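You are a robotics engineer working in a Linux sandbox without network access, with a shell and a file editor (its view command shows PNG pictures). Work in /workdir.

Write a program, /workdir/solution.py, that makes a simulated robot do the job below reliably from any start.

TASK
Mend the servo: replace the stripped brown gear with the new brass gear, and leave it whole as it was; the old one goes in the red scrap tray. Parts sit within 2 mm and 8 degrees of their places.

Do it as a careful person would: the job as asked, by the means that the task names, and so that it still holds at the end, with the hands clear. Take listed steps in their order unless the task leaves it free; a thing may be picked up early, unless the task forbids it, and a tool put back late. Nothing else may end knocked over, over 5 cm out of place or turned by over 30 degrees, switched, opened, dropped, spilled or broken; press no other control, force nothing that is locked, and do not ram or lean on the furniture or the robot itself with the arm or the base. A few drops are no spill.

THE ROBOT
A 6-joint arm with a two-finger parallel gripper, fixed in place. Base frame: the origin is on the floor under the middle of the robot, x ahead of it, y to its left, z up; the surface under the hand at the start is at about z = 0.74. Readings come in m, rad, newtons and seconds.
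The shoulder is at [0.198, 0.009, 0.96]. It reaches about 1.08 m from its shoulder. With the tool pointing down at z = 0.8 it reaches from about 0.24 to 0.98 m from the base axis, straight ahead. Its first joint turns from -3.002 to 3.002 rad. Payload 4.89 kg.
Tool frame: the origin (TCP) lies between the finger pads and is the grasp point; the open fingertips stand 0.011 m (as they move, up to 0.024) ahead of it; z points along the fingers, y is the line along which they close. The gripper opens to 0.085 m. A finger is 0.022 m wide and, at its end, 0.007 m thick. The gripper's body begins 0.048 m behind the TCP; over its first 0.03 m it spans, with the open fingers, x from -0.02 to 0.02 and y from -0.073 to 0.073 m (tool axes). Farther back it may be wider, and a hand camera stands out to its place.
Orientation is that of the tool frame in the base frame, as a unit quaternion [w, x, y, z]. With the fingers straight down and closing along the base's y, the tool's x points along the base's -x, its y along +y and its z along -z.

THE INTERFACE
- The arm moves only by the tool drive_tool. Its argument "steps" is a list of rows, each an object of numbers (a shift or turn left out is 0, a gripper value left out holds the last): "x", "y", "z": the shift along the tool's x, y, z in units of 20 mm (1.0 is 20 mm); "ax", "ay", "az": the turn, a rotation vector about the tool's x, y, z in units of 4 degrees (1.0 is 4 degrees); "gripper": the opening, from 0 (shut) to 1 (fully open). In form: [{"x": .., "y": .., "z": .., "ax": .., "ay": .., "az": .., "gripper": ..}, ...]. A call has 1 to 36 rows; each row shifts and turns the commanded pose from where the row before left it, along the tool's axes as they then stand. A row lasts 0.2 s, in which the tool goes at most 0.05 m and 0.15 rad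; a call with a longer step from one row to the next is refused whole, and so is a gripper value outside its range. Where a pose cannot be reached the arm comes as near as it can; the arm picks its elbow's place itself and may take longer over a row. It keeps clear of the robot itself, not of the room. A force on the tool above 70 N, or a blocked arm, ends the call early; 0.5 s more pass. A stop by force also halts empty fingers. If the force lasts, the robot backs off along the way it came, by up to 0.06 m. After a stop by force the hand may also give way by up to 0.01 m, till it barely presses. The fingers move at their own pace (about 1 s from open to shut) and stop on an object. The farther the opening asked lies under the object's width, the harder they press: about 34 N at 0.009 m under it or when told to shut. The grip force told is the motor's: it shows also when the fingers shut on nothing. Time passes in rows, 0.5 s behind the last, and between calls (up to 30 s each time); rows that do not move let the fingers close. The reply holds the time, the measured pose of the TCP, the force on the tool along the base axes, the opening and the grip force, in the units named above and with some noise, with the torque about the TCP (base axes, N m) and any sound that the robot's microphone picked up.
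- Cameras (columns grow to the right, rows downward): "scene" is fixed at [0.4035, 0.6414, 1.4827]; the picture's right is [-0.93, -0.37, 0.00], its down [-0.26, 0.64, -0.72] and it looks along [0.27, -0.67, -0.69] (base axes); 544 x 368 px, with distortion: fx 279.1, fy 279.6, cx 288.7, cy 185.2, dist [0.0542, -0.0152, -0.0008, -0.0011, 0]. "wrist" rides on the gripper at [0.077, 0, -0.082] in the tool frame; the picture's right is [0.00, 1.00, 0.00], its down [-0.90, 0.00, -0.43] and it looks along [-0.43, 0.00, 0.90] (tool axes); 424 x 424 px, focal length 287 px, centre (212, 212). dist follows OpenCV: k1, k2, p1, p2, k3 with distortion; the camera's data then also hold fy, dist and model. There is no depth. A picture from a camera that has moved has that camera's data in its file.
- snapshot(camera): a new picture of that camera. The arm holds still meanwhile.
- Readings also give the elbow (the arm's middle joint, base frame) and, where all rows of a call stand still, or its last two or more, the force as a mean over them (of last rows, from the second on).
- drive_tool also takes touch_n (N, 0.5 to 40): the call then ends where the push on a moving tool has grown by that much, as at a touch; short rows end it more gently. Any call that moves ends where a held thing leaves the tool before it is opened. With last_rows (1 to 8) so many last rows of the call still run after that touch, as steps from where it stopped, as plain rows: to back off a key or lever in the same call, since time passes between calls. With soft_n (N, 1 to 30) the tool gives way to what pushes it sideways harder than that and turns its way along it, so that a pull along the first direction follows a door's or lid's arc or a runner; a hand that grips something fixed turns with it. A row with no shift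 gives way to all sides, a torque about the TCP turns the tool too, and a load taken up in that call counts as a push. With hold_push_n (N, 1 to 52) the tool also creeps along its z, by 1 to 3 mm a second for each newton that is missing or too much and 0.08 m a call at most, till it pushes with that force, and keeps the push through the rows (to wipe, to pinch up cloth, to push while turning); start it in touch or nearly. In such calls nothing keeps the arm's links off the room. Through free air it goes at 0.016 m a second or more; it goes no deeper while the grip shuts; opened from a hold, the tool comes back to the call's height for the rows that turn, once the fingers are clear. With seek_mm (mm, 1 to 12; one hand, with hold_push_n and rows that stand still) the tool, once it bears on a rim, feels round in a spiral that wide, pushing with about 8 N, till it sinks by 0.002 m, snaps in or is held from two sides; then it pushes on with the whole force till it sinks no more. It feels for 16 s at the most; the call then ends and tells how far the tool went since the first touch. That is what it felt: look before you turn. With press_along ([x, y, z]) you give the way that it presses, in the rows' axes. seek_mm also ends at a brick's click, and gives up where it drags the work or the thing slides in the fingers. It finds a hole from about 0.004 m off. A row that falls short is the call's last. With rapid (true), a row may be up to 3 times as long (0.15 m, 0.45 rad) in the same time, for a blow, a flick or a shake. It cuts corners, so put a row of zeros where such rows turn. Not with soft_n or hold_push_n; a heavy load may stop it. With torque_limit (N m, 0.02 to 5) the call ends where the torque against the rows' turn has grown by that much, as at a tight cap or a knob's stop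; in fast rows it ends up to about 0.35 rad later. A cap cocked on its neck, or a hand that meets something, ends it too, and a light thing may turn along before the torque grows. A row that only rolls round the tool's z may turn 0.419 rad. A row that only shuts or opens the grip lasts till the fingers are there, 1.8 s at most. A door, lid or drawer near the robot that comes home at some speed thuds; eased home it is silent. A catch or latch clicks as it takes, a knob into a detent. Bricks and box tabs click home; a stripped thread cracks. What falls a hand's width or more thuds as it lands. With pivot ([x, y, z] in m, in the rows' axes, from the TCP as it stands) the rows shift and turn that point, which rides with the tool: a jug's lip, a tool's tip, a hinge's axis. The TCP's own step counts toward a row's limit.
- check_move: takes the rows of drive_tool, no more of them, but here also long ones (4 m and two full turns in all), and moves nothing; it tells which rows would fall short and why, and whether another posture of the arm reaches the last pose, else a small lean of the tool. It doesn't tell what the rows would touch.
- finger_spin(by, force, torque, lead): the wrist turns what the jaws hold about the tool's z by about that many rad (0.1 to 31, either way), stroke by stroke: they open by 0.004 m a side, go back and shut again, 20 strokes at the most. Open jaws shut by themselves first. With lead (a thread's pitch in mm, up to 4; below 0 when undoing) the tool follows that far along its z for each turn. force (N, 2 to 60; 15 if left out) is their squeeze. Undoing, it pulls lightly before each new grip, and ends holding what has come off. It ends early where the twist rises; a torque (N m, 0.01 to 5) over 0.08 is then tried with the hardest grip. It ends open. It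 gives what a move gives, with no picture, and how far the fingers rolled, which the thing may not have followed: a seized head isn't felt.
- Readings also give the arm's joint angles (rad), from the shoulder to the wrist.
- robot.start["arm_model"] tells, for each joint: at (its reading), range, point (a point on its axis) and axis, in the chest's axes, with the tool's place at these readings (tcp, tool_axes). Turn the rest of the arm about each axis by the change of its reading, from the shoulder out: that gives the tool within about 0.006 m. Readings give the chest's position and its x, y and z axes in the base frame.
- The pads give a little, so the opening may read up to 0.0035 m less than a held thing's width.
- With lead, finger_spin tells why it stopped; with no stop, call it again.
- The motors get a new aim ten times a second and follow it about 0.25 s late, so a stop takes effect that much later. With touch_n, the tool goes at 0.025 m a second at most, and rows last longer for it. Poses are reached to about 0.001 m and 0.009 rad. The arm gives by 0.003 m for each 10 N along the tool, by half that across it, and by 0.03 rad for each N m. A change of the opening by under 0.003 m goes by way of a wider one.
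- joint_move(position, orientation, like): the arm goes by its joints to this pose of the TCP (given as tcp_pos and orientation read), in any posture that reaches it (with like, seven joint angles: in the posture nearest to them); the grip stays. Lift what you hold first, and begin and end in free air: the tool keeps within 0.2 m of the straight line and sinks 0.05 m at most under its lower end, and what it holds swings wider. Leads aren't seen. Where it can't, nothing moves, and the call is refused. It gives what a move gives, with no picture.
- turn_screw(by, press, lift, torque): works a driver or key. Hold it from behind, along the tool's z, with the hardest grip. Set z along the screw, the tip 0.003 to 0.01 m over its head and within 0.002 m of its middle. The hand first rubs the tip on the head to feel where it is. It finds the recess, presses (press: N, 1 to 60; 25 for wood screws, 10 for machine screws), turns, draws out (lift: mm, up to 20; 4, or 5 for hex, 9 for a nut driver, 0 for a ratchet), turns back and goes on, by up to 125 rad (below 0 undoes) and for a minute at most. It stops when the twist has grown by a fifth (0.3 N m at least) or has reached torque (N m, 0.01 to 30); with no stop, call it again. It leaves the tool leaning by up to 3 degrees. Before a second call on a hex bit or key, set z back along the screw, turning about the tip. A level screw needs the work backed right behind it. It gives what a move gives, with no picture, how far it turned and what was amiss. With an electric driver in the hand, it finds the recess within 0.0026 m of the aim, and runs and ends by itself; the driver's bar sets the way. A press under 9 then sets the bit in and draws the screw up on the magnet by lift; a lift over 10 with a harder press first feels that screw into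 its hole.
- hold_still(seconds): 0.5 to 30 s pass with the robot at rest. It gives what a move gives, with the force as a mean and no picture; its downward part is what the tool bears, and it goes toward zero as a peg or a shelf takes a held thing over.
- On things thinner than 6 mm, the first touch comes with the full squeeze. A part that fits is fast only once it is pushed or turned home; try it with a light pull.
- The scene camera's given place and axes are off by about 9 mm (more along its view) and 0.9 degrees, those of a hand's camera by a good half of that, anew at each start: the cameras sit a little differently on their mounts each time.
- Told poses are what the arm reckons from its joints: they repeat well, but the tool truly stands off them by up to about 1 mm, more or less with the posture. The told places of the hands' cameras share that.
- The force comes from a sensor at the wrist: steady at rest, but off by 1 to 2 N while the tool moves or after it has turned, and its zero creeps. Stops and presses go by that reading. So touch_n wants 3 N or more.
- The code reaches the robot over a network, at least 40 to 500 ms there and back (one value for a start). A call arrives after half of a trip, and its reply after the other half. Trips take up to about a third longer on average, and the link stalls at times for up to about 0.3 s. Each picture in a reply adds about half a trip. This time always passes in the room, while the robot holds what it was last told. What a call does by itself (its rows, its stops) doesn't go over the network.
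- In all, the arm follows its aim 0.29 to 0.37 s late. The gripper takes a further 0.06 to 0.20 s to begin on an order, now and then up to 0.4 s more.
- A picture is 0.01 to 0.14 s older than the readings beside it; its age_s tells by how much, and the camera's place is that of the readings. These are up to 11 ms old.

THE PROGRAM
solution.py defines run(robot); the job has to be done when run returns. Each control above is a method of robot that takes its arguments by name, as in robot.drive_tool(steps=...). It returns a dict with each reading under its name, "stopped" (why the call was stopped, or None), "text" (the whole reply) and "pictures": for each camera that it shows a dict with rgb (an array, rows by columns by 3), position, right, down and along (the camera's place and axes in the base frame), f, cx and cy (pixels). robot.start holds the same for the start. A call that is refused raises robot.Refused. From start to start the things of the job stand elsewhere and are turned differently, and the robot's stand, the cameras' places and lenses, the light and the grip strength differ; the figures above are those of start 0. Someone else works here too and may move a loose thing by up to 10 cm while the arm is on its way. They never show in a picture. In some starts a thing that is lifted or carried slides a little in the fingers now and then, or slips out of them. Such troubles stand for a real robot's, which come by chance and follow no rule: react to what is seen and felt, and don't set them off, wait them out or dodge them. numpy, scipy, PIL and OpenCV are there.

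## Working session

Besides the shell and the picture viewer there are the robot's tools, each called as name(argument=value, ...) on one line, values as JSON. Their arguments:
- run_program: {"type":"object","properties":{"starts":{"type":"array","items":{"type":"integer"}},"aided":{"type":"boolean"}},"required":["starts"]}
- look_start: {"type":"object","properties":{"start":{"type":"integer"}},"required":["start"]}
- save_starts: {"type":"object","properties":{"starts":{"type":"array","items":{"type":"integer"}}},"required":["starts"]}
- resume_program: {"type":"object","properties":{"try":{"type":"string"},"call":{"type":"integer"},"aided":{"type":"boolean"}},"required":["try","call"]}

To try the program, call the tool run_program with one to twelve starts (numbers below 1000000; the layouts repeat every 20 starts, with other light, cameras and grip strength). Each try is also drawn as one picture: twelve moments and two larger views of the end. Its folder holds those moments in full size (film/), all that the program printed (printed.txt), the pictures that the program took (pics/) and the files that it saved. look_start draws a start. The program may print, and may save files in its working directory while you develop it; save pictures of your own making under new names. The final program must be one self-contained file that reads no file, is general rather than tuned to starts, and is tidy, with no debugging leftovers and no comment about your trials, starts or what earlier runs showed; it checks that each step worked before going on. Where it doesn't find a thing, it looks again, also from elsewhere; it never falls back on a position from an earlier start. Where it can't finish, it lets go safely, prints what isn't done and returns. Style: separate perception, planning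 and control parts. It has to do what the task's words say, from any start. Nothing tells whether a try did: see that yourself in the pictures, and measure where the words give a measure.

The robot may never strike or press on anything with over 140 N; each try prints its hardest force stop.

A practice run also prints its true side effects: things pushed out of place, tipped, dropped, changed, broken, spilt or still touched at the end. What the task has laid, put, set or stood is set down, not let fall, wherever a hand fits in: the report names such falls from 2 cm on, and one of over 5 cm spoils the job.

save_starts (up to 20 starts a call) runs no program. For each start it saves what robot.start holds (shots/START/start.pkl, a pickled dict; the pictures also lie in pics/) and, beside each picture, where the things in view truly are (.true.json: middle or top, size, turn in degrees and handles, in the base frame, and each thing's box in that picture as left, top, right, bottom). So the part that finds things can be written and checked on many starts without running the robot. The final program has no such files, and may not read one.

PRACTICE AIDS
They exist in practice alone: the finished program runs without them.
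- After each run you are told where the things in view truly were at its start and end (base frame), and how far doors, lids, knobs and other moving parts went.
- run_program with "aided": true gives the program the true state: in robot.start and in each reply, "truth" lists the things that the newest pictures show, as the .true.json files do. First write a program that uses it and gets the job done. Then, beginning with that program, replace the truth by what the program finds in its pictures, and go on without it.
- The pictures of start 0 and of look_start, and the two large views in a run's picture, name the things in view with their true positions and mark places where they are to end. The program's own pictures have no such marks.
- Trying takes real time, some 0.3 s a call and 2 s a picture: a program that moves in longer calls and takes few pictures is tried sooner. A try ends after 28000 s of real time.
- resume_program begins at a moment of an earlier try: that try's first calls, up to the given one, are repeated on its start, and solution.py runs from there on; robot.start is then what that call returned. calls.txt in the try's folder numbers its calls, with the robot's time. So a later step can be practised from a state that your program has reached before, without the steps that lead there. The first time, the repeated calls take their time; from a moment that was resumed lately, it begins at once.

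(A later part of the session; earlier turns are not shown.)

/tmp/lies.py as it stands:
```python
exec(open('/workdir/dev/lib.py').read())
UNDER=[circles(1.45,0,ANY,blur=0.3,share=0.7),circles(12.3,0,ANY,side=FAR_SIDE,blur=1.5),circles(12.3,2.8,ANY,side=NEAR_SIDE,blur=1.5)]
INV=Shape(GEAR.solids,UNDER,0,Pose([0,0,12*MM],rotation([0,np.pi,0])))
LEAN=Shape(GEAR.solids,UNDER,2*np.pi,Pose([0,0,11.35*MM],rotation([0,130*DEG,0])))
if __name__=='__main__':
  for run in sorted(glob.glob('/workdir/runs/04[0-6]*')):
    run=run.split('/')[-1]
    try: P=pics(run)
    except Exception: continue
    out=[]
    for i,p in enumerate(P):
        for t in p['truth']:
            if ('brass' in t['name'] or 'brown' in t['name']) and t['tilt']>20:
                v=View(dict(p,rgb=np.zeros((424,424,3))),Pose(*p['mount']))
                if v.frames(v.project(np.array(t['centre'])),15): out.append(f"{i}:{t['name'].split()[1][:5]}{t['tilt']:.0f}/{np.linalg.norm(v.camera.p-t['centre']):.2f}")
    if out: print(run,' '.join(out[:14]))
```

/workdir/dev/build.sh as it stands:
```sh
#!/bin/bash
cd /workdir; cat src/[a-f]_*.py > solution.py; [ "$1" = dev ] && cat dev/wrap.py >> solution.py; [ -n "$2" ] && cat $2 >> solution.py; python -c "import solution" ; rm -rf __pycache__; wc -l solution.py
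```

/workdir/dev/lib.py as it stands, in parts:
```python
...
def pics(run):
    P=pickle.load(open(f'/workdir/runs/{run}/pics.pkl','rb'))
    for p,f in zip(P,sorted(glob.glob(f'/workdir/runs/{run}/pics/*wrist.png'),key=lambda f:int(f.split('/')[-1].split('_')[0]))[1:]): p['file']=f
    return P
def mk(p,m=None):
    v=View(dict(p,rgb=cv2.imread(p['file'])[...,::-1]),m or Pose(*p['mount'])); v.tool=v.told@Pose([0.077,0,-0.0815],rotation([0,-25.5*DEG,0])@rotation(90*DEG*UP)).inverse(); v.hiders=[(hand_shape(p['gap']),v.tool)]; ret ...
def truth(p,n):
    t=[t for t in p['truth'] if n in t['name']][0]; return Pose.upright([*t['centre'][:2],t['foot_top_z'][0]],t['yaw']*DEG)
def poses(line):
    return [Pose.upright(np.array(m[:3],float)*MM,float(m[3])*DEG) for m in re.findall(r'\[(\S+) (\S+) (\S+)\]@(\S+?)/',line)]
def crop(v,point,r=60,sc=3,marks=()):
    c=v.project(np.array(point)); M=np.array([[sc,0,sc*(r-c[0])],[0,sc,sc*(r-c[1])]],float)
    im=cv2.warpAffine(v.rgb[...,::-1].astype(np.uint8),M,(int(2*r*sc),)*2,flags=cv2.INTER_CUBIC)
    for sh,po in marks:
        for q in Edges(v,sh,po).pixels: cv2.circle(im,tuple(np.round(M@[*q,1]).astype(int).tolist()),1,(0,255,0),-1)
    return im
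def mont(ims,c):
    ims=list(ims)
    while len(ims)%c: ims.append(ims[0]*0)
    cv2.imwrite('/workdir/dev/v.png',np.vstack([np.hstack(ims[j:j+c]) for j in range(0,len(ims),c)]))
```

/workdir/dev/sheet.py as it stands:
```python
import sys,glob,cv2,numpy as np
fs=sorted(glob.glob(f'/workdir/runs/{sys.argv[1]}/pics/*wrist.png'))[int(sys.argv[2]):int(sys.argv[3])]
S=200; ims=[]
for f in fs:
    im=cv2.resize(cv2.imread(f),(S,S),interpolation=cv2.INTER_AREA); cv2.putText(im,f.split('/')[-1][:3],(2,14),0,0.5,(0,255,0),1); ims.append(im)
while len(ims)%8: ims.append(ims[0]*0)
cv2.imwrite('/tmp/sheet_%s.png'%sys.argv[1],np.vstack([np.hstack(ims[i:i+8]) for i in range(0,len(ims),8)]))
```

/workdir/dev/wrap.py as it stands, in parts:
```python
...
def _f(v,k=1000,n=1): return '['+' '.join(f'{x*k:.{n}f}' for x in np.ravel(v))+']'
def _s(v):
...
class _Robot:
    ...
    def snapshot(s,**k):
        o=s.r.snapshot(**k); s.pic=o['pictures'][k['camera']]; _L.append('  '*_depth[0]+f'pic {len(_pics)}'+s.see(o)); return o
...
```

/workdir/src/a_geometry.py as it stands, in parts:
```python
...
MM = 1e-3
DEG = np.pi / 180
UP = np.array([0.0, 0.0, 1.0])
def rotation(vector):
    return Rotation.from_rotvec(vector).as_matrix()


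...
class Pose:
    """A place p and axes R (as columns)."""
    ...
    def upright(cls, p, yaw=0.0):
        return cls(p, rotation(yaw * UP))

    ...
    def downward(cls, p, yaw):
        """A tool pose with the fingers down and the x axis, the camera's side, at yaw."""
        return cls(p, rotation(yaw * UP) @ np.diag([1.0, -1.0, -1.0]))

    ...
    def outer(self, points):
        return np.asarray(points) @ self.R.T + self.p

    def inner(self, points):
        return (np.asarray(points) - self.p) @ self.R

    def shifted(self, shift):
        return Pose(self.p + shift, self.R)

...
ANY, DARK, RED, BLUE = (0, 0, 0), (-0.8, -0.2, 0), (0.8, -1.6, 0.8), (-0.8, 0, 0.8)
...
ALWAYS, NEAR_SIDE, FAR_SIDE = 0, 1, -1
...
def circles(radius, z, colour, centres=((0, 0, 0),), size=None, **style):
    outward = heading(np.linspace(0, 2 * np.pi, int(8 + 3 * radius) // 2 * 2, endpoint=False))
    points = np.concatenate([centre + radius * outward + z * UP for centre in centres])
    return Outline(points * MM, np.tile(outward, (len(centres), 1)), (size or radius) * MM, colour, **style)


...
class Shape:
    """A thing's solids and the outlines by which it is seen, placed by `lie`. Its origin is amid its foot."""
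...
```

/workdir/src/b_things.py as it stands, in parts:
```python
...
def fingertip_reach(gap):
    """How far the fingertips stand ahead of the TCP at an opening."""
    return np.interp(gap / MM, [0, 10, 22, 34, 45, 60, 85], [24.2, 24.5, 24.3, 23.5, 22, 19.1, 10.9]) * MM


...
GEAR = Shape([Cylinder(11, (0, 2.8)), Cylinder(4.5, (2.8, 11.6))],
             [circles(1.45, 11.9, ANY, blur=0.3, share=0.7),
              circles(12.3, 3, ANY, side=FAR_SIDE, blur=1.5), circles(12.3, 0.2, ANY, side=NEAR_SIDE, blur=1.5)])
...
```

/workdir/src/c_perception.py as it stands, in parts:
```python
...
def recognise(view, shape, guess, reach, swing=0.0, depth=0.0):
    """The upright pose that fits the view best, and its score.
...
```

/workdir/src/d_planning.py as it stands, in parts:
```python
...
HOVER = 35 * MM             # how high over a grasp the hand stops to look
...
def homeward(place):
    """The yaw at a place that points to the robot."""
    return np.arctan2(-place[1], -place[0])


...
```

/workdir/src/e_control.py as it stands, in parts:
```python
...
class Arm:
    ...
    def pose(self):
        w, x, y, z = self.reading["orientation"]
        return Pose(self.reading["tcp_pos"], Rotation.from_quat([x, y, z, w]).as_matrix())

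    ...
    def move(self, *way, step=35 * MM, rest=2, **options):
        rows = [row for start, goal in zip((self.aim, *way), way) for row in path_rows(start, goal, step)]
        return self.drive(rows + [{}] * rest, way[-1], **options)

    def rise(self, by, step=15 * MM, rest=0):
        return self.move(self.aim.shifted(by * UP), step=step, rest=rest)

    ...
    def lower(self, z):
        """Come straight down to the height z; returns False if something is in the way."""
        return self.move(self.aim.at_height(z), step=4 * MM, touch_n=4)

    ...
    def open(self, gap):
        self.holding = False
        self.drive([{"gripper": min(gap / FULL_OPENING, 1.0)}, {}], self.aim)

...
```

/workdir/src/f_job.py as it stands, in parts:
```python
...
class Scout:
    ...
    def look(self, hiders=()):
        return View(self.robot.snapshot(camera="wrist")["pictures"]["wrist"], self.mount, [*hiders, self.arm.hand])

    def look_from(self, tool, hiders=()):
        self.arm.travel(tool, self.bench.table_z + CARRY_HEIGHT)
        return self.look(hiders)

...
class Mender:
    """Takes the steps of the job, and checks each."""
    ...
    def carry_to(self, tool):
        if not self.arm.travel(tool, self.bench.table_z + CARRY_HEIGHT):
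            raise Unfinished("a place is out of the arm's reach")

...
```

```bash
cd /workdir; cat > /tmp/l2.py <<'E'
__name__='x'
exec(open('/tmp/lies.py').read())
ims=[]
for run,n,idx in [('043_start14','brass',(62,64,65)),('046_start810210','brown',(43,46,47)),('046_start821231','brass',(51,53)),('042_start5','brown',(83,84)),('042_start0','brown',(101,)),('042_start4','brown',(75,)),('042_start8','brown',(58,59))]:
    P=pics(run)
    for i in idx:
        p=P[i]; v=mk(p); T=truth(p,n); c=T.p.copy(); c[2]=p['table_z']
        t=[t for t in p['truth'] if n in t['name']][0]
        fits=[recognise(v,s,Pose(c),8*MM,np.pi) for s in (GEAR,INV,LEAN)]
        print(run,i,t['tilt'],t['yaw'],t['size'],t['foot_top_z'],[f"{sc:.2f} {(po.p-c)[:2]*1000} {po.yaw/DEG:.0f}" for po,sc in fits])
        k=int(np.argmax([f[1] for f in fits]))
        ims.append(crop(v,c+.008*UP,40,3,[((GEAR,INV,LEAN)[k],fits[k][0])]))
mont(ims,5)
E
time python /tmp/l2.py
```

```text
043_start14 62 130 35.0 [0.023, 0.022, 0.012] [0.735, 0.759] ['0.71 [ 1.73 -3.68] 0', '0.75 [ 1.7  -3.79] 0', '0.89 [ 1.48 -3.45] 125']
043_start14 64 130 35.0 [0.023, 0.022, 0.012] [0.735, 0.759] ['0.59 [ 2.65 -3.61] 0', '0.69 [ 2.73 -3.48] 0', '0.93 [ 2.6  -3.33] 126']
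043_start14 65 130 35.0 [0.023, 0.022, 0.012] [0.735, 0.759] ['0.44 [-0.57  0.64] 0', '0.48 [-0.55  0.82] 0', '0.79 [ 1.87 -3.47] 126']
046_start810210 43 180 62.0 [0.023, 0.022, 0.012] [0.74, 0.752] ['0.90 [0.6  0.05] 0', '0.99 [ 0.32 -0.23] 0', '0.88 [ 0.2 -0.3] 36']
046_start810210 46 180 62.0 [0.023, 0.022, 0.012] [0.74, 0.752] ['0.69 [ 0.26 -0.18] 0', '0.97 [ 0.24 -0.43] 0', '0.84 [ 0.26 -0.29] 102']
046_start810210 47 180 62.0 [0.023, 0.022, 0.012] [0.74, 0.752] ['0.58 [ 0.17 -0.38] 0', '0.93 [ 0.05 -0.46] 0', '0.66 [ 0.4  -0.34] 71']
046_start821231 51 131 126.0 [0.023, 0.022, 0.012] [0.732, 0.762] ['0.58 [ 0.81 -5.01] 0', '0.60 [ 0.68 -5.07] 0', '0.88 [ 0.66 -4.64] 96']
046_start821231 53 131 126.0 [0.023, 0.022, 0.012] [0.732, 0.762] ['0.55 [-0.71 -0.58] 0', '0.61 [-2.61  1.89] 0', '0.76 [ 0.33 -3.7 ] 101']
042_start5 83 131 140.0 [0.023, 0.022, 0.012] [0.731, 0.763] ['0.48 [-2.21 -6.98] 0', '0.58 [-0.54 -3.64] 0', '0.89 [-0.82 -4.09] 78']
042_start5 84 131 140.0 [0.023, 0.022, 0.012] [0.731, 0.763] ['0.51 [-0.45  0.1 ] 0', '0.49 [-0.48  0.61] 0', '0.75 [-5.28 -0.69] 78']
042_start0 101 134 20.0 [0.023, 0.022, 0.012] [0.732, 0.762] ['0.64 [ 2.45 -3.1 ] 0', '0.73 [ 2.44 -2.82] 0', '0.78 [ 2.26 -2.92] 127']
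042_start4 75 130 -29.0 [0.023, 0.022, 0.012] [0.735, 0.759] ['0.66 [1.75 4.64] 0', '0.76 [1.56 4.58] 0', '0.91 [1.7  4.54] -115']
042_start8 58 36 -17.0 [0.023, 0.022, 0.012] [0.737, 0.765] ['0.85 [ 1.55 -3.83] 0', '0.74 [-0.39 -1.52] 0', '0.70 [-0.27 -0.61] -89']
042_start8 59 36 -17.0 [0.023, 0.022, 0.012] [0.737, 0.765] ['0.65 [ 2.7 -3. ] 0', '0.63 [-1.65 -3.  ] 0', '0.67 [-1.15 -0.33] -88']
real	0m6.256s
user	0m6.362s
sys	0m0.060s
```

View /workdir/dev/v.png

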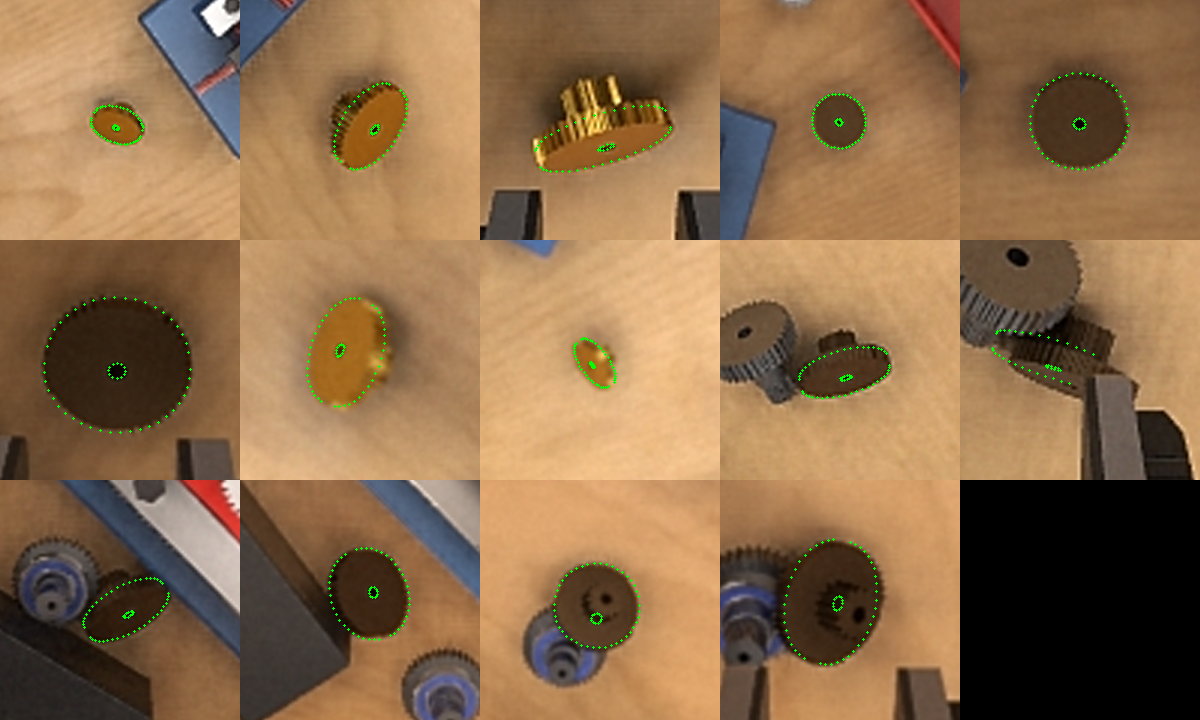

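```bash
cd /workdir; cat > dev/state.py <<'E'
# usage: state.py run:pic ... -> python text that restores a Mender's state when resuming
exec(open('/workdir/dev/lib.py').read())
S={}
for a in sys.argv[1:]:
    run,i=a.split(':'); p=pics(run)[int(i)]
    st=dict(mount=[np.array(m).tolist() for m in p['mount']],z=float(p['table_z']),poses={},seated=[])
    for n,k in (('vice','SERVO'),('red scrap','TRAY'),('wheel','RED_WHEEL'),('cover','BLACK_COVER'),('output','GREY_GEAR'),('brown','BROWN_GEAR'),('brass','BRASS_GEAR')):
        T=truth(p,n); t=[t for t in p['truth'] if n in t['name']][0]
        if T.p[2]>.78: st['seated'].append(k)
        else: st['poses'][k]=[float(T.p[0]),float(T.p[1]),float(T.yaw)]
        if t['tilt']>20: st['fallen']=k
    S[round(float(p['f']),2)]=st
print('_STATES=',S)
print('''
def _restore(robot):
    m=Mender(robot); f=robot.snapshot(camera='wrist')['pictures']['wrist']['f']; st=_STATES[min(_STATES,key=lambda k:abs(k-f))]; G=globals()
    m.scout.mount=Pose(*st['mount']); b=m.bench; b.table_z=st['z']; b.seated={G[k] for k in st['seated']}
    b.poses={G[k]:Pose.upright([x,y,st['z']],yaw) for k,(x,y,yaw) in st['poses'].items()}
    m.arm.aim=Pose.downward(m.arm.pose.p,m.arm.pose.yaw)
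    return m,G.get(st.get('fallen'))
''')
E
python dev/state.py 043_start14:62 046_start810210:43 046_start821231:53 > /tmp/state.py; cut -c1-600 /tmp/state.py | head -2
cat /tmp/state.py > /tmp/x_r.py; cat >> /tmp/x_r.py <<'E'
UNDER=[circles(1.45,0,ANY,blur=0.3,share=0.7),circles(12.3,0,ANY,side=FAR_SIDE,blur=1.5),circles(12.3,2.8,ANY,side=NEAR_SIDE,blur=1.5)]
INV=Shape(GEAR.solids,UNDER,0,Pose([0,0,12*MM],rotation([0,np.pi,0])))
LEAN=Shape(GEAR.solids,UNDER,2*np.pi,Pose([0,0,11.35*MM],rotation([0,130*DEG,0])))
def _run(robot):
    m,part=_restore(robot); arm,b,sc=m.arm,m.bench,m.scout
    def T(): return [t for t in _T.values() if part.name.split()[0] in t['name']][0]
    c=b.poses[part].p
    for k in range(4):
        arm.open(0)
        v=sc.look_from(Pose.downward(c+0.145*UP,homeward(c)))
        t=T(); c=np.array([*t['centre'][:2],b.table_z])
        fits=[recognise(v,s,Pose.upright(c,homeward(c)+np.pi),10*MM,np.pi) for s in (GEAR,INV,LEAN)]
        print(t['centre'],t['tilt'],_s(fits))
        if t['tilt']<10: break
        if t['tilt']>170: pose=fits[1][0]; path=[(17,7),(13,7),(8,12),(2,15.5),(-2,17)]
        else: pose=fits[2][0]; path=[(15,16),(10.5,16),(3,20),(-5,21.5),(-17,22)]
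        way=[Pose.downward(pose.outer(np.array([x+11,0,z])*MM)+fingertip_reach(0)*UP,pose.yaw+np.pi) for x,z in path]
        m.carry_to(way[0].shifted(HOVER*UP)); arm.lower(way[0].p[2])
        for w in way[1:]:
            arm.move(w,step=2*MM); sc.look(); print('  ',T()['centre'],T()['tilt'],_f(arm.reading['ft_force'],1))
        arm.rise(HOVER,5*MM,rest=2); sc.look(); t=T(); c=np.array([*t['centre'][:2],b.table_z])
E
dev/build.sh dev /tmp/x_r.py
```

```text
_STATES= {286.8: {'mount': [[-0.0038130028732619023, 0.0007029765923627722, 0.003975850385040046], [[0.9999986662374921, 0.0013406302835084873, -0.0009328631624630927], [-0.0013398526880906477, 0.9999987548819921, 0.0008336841366529426], [0.0009339796631388477, -0.0008324331255004508, 0.9999992173682339]]], 'z': 0.7401, 'poses': {'SERVO': [0.534, -0.283, -0.8377580409572782], 'TRAY': [0.604, -0.067, -1.4660765716752369], 'RED_WHEEL': [0.461, -0.208, -0.8377580409572782], 'BLACK_COVER': [0.43, -0.337, -0.8377580409572782], 'GREY_GEAR': [0.52, -0.157, -0.7853981633974484], 'BROWN_GEAR': [0.604, 

1366 solution.py
```

resume_program(try="046_start821231", call=193, aided=true)

```text
start 821231: the program ran to its end; ended at 462 s after 64 calls; force stops 0; side effects: none; picture: runs/047_start821231/film.png
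truly, at the start (base frame, m): servo in its vice middle [0.534, -0.283, 0.779], turned -48.0 degrees; new brass gear middle [0.665, -0.228, 0.746], turned 177.0 degrees; grey output gear middle [0.523, -0.271, 0.819], turned -48.0 degrees; black gear cover middle [0.534, -0.283, 0.808], turned -48.0 degrees; red servo wheel middle [0.523, -0.271, 0.829], turned -48.0 degrees; scrap tray top [0.603, -0.067, 0.744], turned -84.0 degrees; red scrap tray middle [0.603, -0.067, 0.755], turned -84.0 degrees; servo leaflet middle [0.85, -0.268, 0.873], turned -93.0 degrees
truly, at the end (base frame, m): servo in its vice middle [0.534, -0.283, 0.779], turned -48.0 degrees; white first gear middle [0.534, -0.284, 0.798], turned -48.0 degrees; new brass gear middle [0.655, -0.299, 0.747], turned 127.0 degrees; black gear cover middle [0.43, -0.337, 0.754], turned -48.0 degrees; red servo wheel middle [0.461, -0.208, 0.745], turned -48.0 degrees; stripped brown gear middle [0.604, -0.067, 0.75], turned -6.0 degrees; scrap tray top [0.604, -0.067, 0.744], turned -84.0 degrees; servo leaflet middle [0.85, -0.268, 0.873], turned -93.0 degrees; white servo tray middle [0.615, -0.515, 0.749], turned -90.0 degrees; red scrap tray middle [0.604, -0.067, 0.755], turned -84.0 degrees
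[0.655, -0.295, 0.747] 131 (([655.59 -299.96 740.10]@-24.2/0.0, 0.5839), ([655.49 -299.99 740.10]@-24.2/0.0, 0.6535), ([655.52 -299.72 740.10]@100.4/0.0, 0.8762))
   [0.655, -0.295, 0.747] 131 [0.0 0.6 -0.3]
   [0.655, -0.298, 0.747] 131 [-0.3 0.7 -0.5]
   [0.655, -0.298, 0.747] 131 [-0.3 1.2 -0.5]
   [0.655, -0.298, 0.747] 131 [-0.3 0.8 -0.4]
[0.655, -0.298, 0.747] 131 (([655.98 -302.48 740.10]@-24.5/0.0, 0.5947), ([655.90 -302.49 740.10]@-24.5/0.0, 0.6434), ([655.97 -302.24 740.10]@100.8/0.0, 0.8825))
   [0.655, -0.298, 0.747] 131 [-0.2 0.4 -0.4]
   [0.655, -0.299, 0.747] 131 [-0.2 0.2 -0.4]
   [0.655, -0.299, 0.747] 131 [0.1 -0.1 -0.4]
   [0.655, -0.299, 0.747] 131 [-0.2 0.5 -0.2]
[0.655, -0.299, 0.747] 131 (([655.62 -302.73 740.10]@-24.5/0.0, 0.6057), ([655.47 -302.76 740.10]@-24.5/0.0, 0.6592), ([655.55 -302.60 740.10]@100.8/0.0, 0.8682))
   [0.655, -0.299, 0.747] 131 [0.1 0.1 -0.2]
   [0.655, -0.299, 0.747] 131 [0.2 0.3 -0.6]
   [0.655, -0.299, 0.747] 131 [0.0 0.5 -0.6]
   [0.655, -0.299, 0.747] 131 [-0.4 0.5 -0.2]
[0.655, -0.299, 0.747] 131 (([655.87 -302.94 740.10]@-24.5/0.0, 0.6373), ([652.45 -296.08 740.10]@-24.5/0.0, 0.5624), ([655.81 -302.73 740.10]@100.3/0.0, 0.8810))
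   [0.655, -0.299, 0.747] 131 [0.0 -0.2 -0.3]
   [0.655, -0.299, 0.747] 131 [0.2 0.3 -0.6]
   [0.655, -0.299, 0.747] 131 [0.3 0.3 -0.3]
   [0.655, -0.299, 0.747] 131 [0.0 0.0 -0.3]
TRUTH ['wheel[-88.6 -4.1 -84.0]@-0/0', 'cover[-29.5 -113.4 -54.0]@-0/0', 'output[-87.0 73.9 -67.0]@3/0', 'brass[92.0 79.2 -70.0]@175/131', '?']; 24 pics cpu 2;
```

resume_program(try="046_start810210", call=159, aided=true)

```text
start 810210: the program ran to its end; ended at 301 s after 4 calls; force stops 0; side effects: none; picture: runs/048_start810210/film.png
truly, at the start (base frame, m): servo in its vice middle [0.372, 0.566, 0.779], turned -41.0 degrees; new brass gear middle [0.533, 0.416, 0.746], turned -163.0 degrees; black gear cover middle [0.372, 0.566, 0.808], turned -41.0 degrees; red servo wheel middle [0.36, 0.577, 0.829], turned -41.0 degrees; scrap tray top [0.152, 0.566, 0.744], turned 16.0 degrees; white servo tray middle [0.638, 0.57, 0.749], turned 0.0 degrees
truly, at the end (base frame, m): servo in its vice middle [0.372, 0.566, 0.779], turned -41.0 degrees; white first gear middle [0.372, 0.565, 0.798], turned -41.0 degrees; silver second gear middle [0.36, 0.577, 0.803], turned -41.0 degrees; new brass gear middle [0.533, 0.416, 0.746], turned -163.0 degrees; grey output gear middle [0.265, 0.519, 0.752], turned -46.0 degrees; ball bearing middle [0.265, 0.519, 0.748], turned -46.0 degrees; black gear cover middle [0.396, 0.439, 0.754], turned -41.0 degrees; red servo wheel middle [0.315, 0.459, 0.745], turned -41.0 degrees; stripped brown gear middle [0.271, 0.584, 0.746], turned 62.0 degrees; scrap tray top [0.152, 0.566, 0.744], turned 16.0 degrees
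[0.533, 0.416, 0.746] 0 (([533.00 416.00 740.10]@38.0/0.0, 0.0000), ([533.00 416.00 740.10]@38.0/0.0, 0.0000), ([533.00 416.00 740.10]@38.0/0.0, 0.0000))
TRUTH ['wheel[43.2 -118.1 -84.0]@-0/0', 'cover[101.4 -80.1 -54.0]@-0/0', 'output[-33.9 -105.7 -67.0]@-5/0', 'brass[219.0 -7.6 -62.0]@-122/0', 'bearing[-33.9 -105.7 -67.0]@-5/0', 'brown']; 1 pics cpu 0;
```

```bash
cd /workdir; sed -i 's/S\[round(float(p\[.f.\]),2)\]=st/S[tuple(st["poses"]["SERVO"][:2])]=st/; s/f=robot.snapshot(camera=.wrist.)\[.pictures.\]\[.wrist.\]\[.f.\]; st=_STATES\[min(_STATES,key=lambda k:abs(k-f))\]/st=_STATES[min(_STATES,key=lambda k:level_distance(k,m.arm.pose.p))]/' dev/state.py; python dev/state.py 046_start810210:43 046_start821231:53 > /tmp/state.py; tail -8 /tmp/state.py; python dev/sheet.py 047_start821231 0 16; sed -n 1,40p runs/047_start821231/log.txt | cut -c1-160
```

```text
def _restore(robot):
    m=Mender(robot); st=_STATES[min(_STATES,key=lambda k:level_distance(k,m.arm.pose.p))]; G=globals()
    m.scout.mount=Pose(*st['mount']); b=m.bench; b.table_z=st['z']; b.seated={G[k] for k in st['seated']}
    b.poses={G[k]:Pose.upright([x,y,st['z']],yaw) for k,(x,y,yaw) in st['poses'].items()}
    m.arm.aim=Pose.downward(m.arm.pose.p,m.arm.pose.yaw)
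    return m,G.get(st.get('fallen'))

pic 0
348.6 n2 [666.6 -229.0 930.0]@161.0/0.2 F[0.4 -0.6 -0.5] g0.0  
350.8 n7 [654.6 -294.4 884.8]@155.8/0.1 F[0.3 -0.4 -0.2] g0.0  
pic 0
= recognise(view0, GEAR, [655.00 -295.00 740.10]@-24.2/0.0, 0.0100, 3.1416) -> ([655.59 -299.96 740.10]@-24.2/0.0, 0.5839)
= recognise(view0, INV, [655.00 -295.00 740.10]@-24.2/0.0, 0.0100, 3.1416) -> ([655.49 -299.99 740.10]@-24.2/0.0, 0.6535)
= recognise(view0, LEAN, [655.00 -295.00 740.10]@-24.2/0.0, 0.0100, 3.1416) -> ([655.52 -299.72 740.10]@100.4/0.0, 0.8762)
357.0 n24 [650.8 -273.8 815.4]@-79.6/0.2 F[0.6 -0.8 3.6] g0.0  
  360.0 n11t [650.7 -273.8 780.0]@-79.6/0.2 F[-0.1 0.4 -0.1] g0.0  
= lower(0.7803) -> True
361.8 n5 [651.6 -278.0 780.0]@-79.6/0.1 F[-0.0 0.3 -0.4] g0.0  
pic 1
364.2 n7 [652.8 -285.1 784.1]@-79.6/0.2 F[-0.5 0.6 -0.3] g0.0   |brass [655 -298 747]@126.0/131
pic 2
366.6 n7 [654.6 -292.9 785.0]@-79.6/0.1 F[-0.4 0.9 -0.3] g0.0  
pic 3
369.4 n9 [656.3 -304.9 786.0]@-79.6/0.2 F[-0.3 0.6 -0.2] g0.0  
pic 4
372.4 n10 [656.5 -305.2 820.9]@-79.6/0.2 F[-0.3 0.1 -0.6] g0.0  
pic 5
373.8 n2 [656.4 -305.2 820.9]@-79.6/0.2 F[-0.1 0.0 -0.5] g0.0  
375.2 n3 [656.3 -305.1 885.4]@-79.6/0.2 F[0.0 -0.1 -0.6] g0.0  
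380.6 n23 [654.6 -297.1 885.7]@155.6/0.1 F[-0.3 0.1 -4.1] g0.0  
pic 6
= recognise(view6, GEAR, [655.00 -298.00 740.10]@-24.5/0.0, 0.0100, 3.1416) -> ([655.98 -302.48 740.10]@-24.5/0.0, 0.5947)
= recognise(view6, INV, [655.00 -298.00 740.10]@-24.5/0.0, 0.0100, 3.1416) -> ([655.90 -302.49 740.10]@-24.5/0.0, 0.6434)
= recognise(view6, LEAN, [655.00 -298.00 740.10]@-24.5/0.0, 0.0100, 3.1416) -> ([655.97 -302.24 740.10]@100.8/0.0, 0.8825)
386.8 n24 [651.3 -276.1 815.6]@-79.3/0.0 F[0.3 0.1 -0.2] g0.0  
  389.7 n11t [651.3 -276.1 780.3]@-79.3/0.0 F[0.0 0.2 -0.2] g0.0  
= lower(0.7803) -> True
391.5 n5 [651.9 -280.1 780.6]@-79.3/0.0 F[-0.3 0.3 -0.4] g0.0  
pic 7
393.9 n7 [653.4 -287.8 784.4]@-79.3/0.0 F[-0.2 0.3 -0.5] g0.0  
pic 8
396.3 n7 [655.5 -295.7 786.3]@-79.3/0.0 F[0.0 0.1 -0.5] g0.0  
pic 9
399.2 n9 [657.9 -307.3 786.4]@-79.3/0.0 F[-0.3 0.8 -0.0] g0.0  
pic 10
402.2 n10 [657.3 -307.4 821.5]@-79.3/0.0 F[-0.1 0.6 -0.5] g0.0  
pic 11
```

View /tmp/sheet_047_start821231.png

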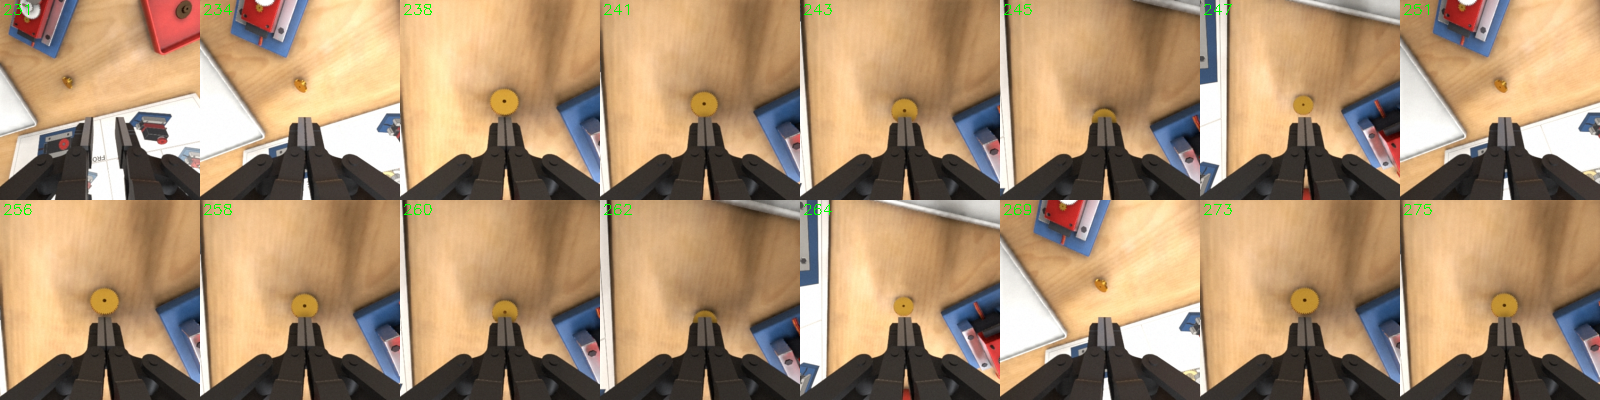

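```bash
cd /workdir; cat /tmp/state.py > /tmp/x_r.py; cat >> /tmp/x_r.py <<'E'
UNDER=[circles(1.45,0,ANY,blur=0.3,share=0.7),circles(12.3,0,ANY,side=FAR_SIDE,blur=1.5),circles(12.3,2.8,ANY,side=NEAR_SIDE,blur=1.5)]
INV=Shape(GEAR.solids,UNDER,0,Pose([0,0,12*MM],rotation([0,np.pi,0])))
LEAN=Shape(GEAR.solids,UNDER,2*np.pi,Pose([0,0,11.35*MM],rotation([0,130*DEG,0])))
def _run(robot):
    m,part=_restore(robot); arm,b,sc=m.arm,m.bench,m.scout
    def T(): return [t for t in _T.values() if part.name.split()[0] in t['name']][0]
    c=b.poses[part].p
    P130=[[(15,15),(9,15),(6,15),(3,15),(0,15)],[(15,13),(9,13),(7,15),(5,17),(2,19),(-2,20),(-8,20.5),(-17,21)],[(15,12),(9,12),(8,14),(6,16.5),(3,19),(-2,20),(-8,20.5),(-17,21)],None]
    P180=[[(17,7),(11,7),(8,7),(5,7)],[(17,6),(11,6),(10,8),(8,10.5),(5,13),(1,15),(-2,16)],[(-31,16),(-31,12),(-33,10),(-35,8),(-37,5.5)]]
    for k in range(8):
        arm.open(0)
        v=sc.look_from(Pose.downward(c+0.145*UP,homeward(c)))
        t=T(); c=np.array([*t['centre'][:2],b.table_z])
        fits=[recognise(v,s,Pose.upright(c,homeward(c)+np.pi),10*MM,np.pi) for s in (GEAR,INV,LEAN)]
        print(t['centre'],t['tilt'],[round(f[1],2) for f in fits])
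        if t['tilt']<10: break
        if t['tilt']>170: pose=fits[1][0]; path=P180.pop(0)
        else: pose=fits[2][0]; path=P130.pop(0)
        def tell(): sc.look(); print(f"  {pose.inner(T()['centre'])[0]*1000:.0f}/{T()['tilt']}/F{arm.reading['ft_force'][2]:.0f}",end='')
        if path is None:
            tool=Pose.downward(pose.outer([3*MM,0,16.5*MM])+fingertip_reach(0)*UP,pose.yaw+np.pi/2)
            arm.open(24*MM); m.carry_to(tool.shifted(HOVER*UP)); arm.lower(tool.p[2]); tell(); arm.open(0); tell(); print(' gap',arm.gap)
            arm.rise(10*MM,3*MM,rest=2); tell()
            break
        way=[Pose.downward(pose.outer(np.array([x+11,0,z])*MM)+fingertip_reach(0)*UP,pose.yaw+np.pi) for x,z in path]
        m.carry_to(way[0].shifted(HOVER*UP)); arm.lower(way[0].p[2])
        for w in way[1:]:
            arm.move(w,step=2*MM); tell()
        print()
        arm.rise(HOVER,5*MM,rest=2); sc.look(); t=T(); c=np.array([*t['centre'][:2],b.table_z])
E
dev/build.sh dev /tmp/x_r.py
```

```text
1375 solution.py
```

resume_program(try="046_start821231", call=193, aided=true)

```text
start 821231: the program ran to its end; ended at 460 s after 71 calls; force stops 0; side effects: none; picture: runs/049_start821231/film.png
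truly, at the start (base frame, m): servo in its vice middle [0.534, -0.283, 0.779], turned -48.0 degrees; new brass gear middle [0.665, -0.228, 0.746], turned 177.0 degrees; grey output gear middle [0.523, -0.271, 0.819], turned -48.0 degrees; black gear cover middle [0.534, -0.283, 0.808], turned -48.0 degrees; red servo wheel middle [0.523, -0.271, 0.829], turned -48.0 degrees; scrap tray top [0.603, -0.067, 0.744], turned -84.0 degrees; red scrap tray middle [0.603, -0.067, 0.755], turned -84.0 degrees; servo leaflet middle [0.85, -0.268, 0.873], turned -93.0 degrees
truly, at the end (base frame, m): servo in its vice middle [0.534, -0.283, 0.779], turned -48.0 degrees; new brass gear middle [0.658, -0.318, 0.747], turned 128.0 degrees; black gear cover middle [0.43, -0.337, 0.754], turned -48.0 degrees; red servo wheel middle [0.461, -0.208, 0.745], turned -48.0 degrees; stripped brown gear middle [0.604, -0.067, 0.75], turned -6.0 degrees; scrap tray top [0.604, -0.067, 0.744], turned -84.0 degrees; servo leaflet middle [0.85, -0.268, 0.873], turned -93.0 degrees; white servo tray middle [0.615, -0.515, 0.749], turned -90.0 degrees; red scrap tray middle [0.604, -0.067, 0.755], turned -84.0 degrees
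[0.655, -0.295, 0.747] 131 [0.59, 0.64, 0.87]
  4/131/F-1  1/131/F0  -2/131/F-0  -6/131/F-0
[0.657, -0.305, 0.747] 131 [0.61, 0.55, 0.85]
  3/131/F-0  2/131/F-0  -0/129/F-1  -0/132/F-0  -0/131/F-0  -0/131/F-0  -0/131/F-0
[0.657, -0.309, 0.747] 131 [0.6, 0.68, 0.88]
  4/131/F-1  3/131/F-1  1/131/F-0  -0/131/F-1  -0/131/F-0  -0/131/F-1  -0/131/F-0
[0.658, -0.314, 0.747] 131 [0.62, 0.52, 0.8]
  4/131/F0  -0/133/F4 gap 0.0
  -0/133/F-0TRUTH ['wheel[-88.6 -4.1 -84.0]@-0/0', 'cover[-29.5 -113.4 -54.0]@-0/0', '?']; 28 pics cpu 2;
```

resume_program(try="046_start810210", call=159, aided=true)

```text
start 810210: the program ran to its end; ended at 437 s after 105 calls; force stops 0; side effects: servo output is still touched; picture: runs/050_start810210/film.png
truly, at the start (base frame, m): servo in its vice middle [0.372, 0.566, 0.779], turned -41.0 degrees; new brass gear middle [0.533, 0.416, 0.746], turned -163.0 degrees; black gear cover middle [0.372, 0.566, 0.808], turned -41.0 degrees; red servo wheel middle [0.36, 0.577, 0.829], turned -41.0 degrees; scrap tray top [0.152, 0.566, 0.744], turned 16.0 degrees; white servo tray middle [0.638, 0.57, 0.749], turned 0.0 degrees
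truly, at the end (base frame, m): servo in its vice middle [0.372, 0.566, 0.779], turned -41.0 degrees; silver second gear middle [0.36, 0.577, 0.803], turned -41.0 degrees; grey output gear middle [0.268, 0.542, 0.761], turned -47.0 degrees; ball bearing middle [0.268, 0.542, 0.758], turned -47.0 degrees; black gear cover middle [0.396, 0.439, 0.754], turned -41.0 degrees; red servo wheel middle [0.315, 0.459, 0.745], turned -41.0 degrees; stripped brown gear middle [0.263, 0.565, 0.746], turned -57.0 degrees; scrap tray top [0.152, 0.566, 0.744], turned 16.0 degrees; red scrap tray middle [0.152, 0.566, 0.755], turned 16.0 degrees; servo leaflet middle [0.315, 0.819, 0.873], turned 1.0 degrees; white servo tray middle [0.638, 0.57, 0.749], turned 0.0 degrees
[0.271, 0.584, 0.746] 180 [0.66, 0.97, 0.82]
  0/180/F-1  -3/180/F-1  -6/180/F-0
[0.269, 0.578, 0.746] 180 [0.67, 0.97, 0.82]
  -1/180/F1  -1/177/F0  -3/173/F0  -4/165/F0  -11/131/F0  -11/131/F0
[0.266, 0.568, 0.747] 131 [0.61, 0.77, 0.96]
  3/131/F0  0/131/F-0  -3/131/F-0  -6/131/F0
[0.264, 0.558, 0.747] 131 [0.63, 0.77, 0.97]
  4/131/F-0  2/125/F-1  2/121/F-0  -0/112/F-1  -2/101/F-0  -5/86/F0  -16/36/F-0
[0.261, 0.538, 0.752] 36 [0.61, 0.57, 0.66]
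  -14/37/F-0  -15/37/F-0  -18/37/F-1  -20/36/F-0  -24/36/F-1  -31/35/F-0  -40/33/F-0
[0.262, 0.564, 0.751] 33 [0.65, 0.6, 0.58]
  -9/33/F1  -7/18/F2 gap 0.0076
  -8/0/F-0TRUTH ['wheel[43.2 -118.1 -84.0]@-0/0', 'cover[101.4 -80.1 -54.0]@-0/0', 'output[-47.4 -85.6 -58.0]@-6/0', '?']; 41 pics cpu 3; lower()
```

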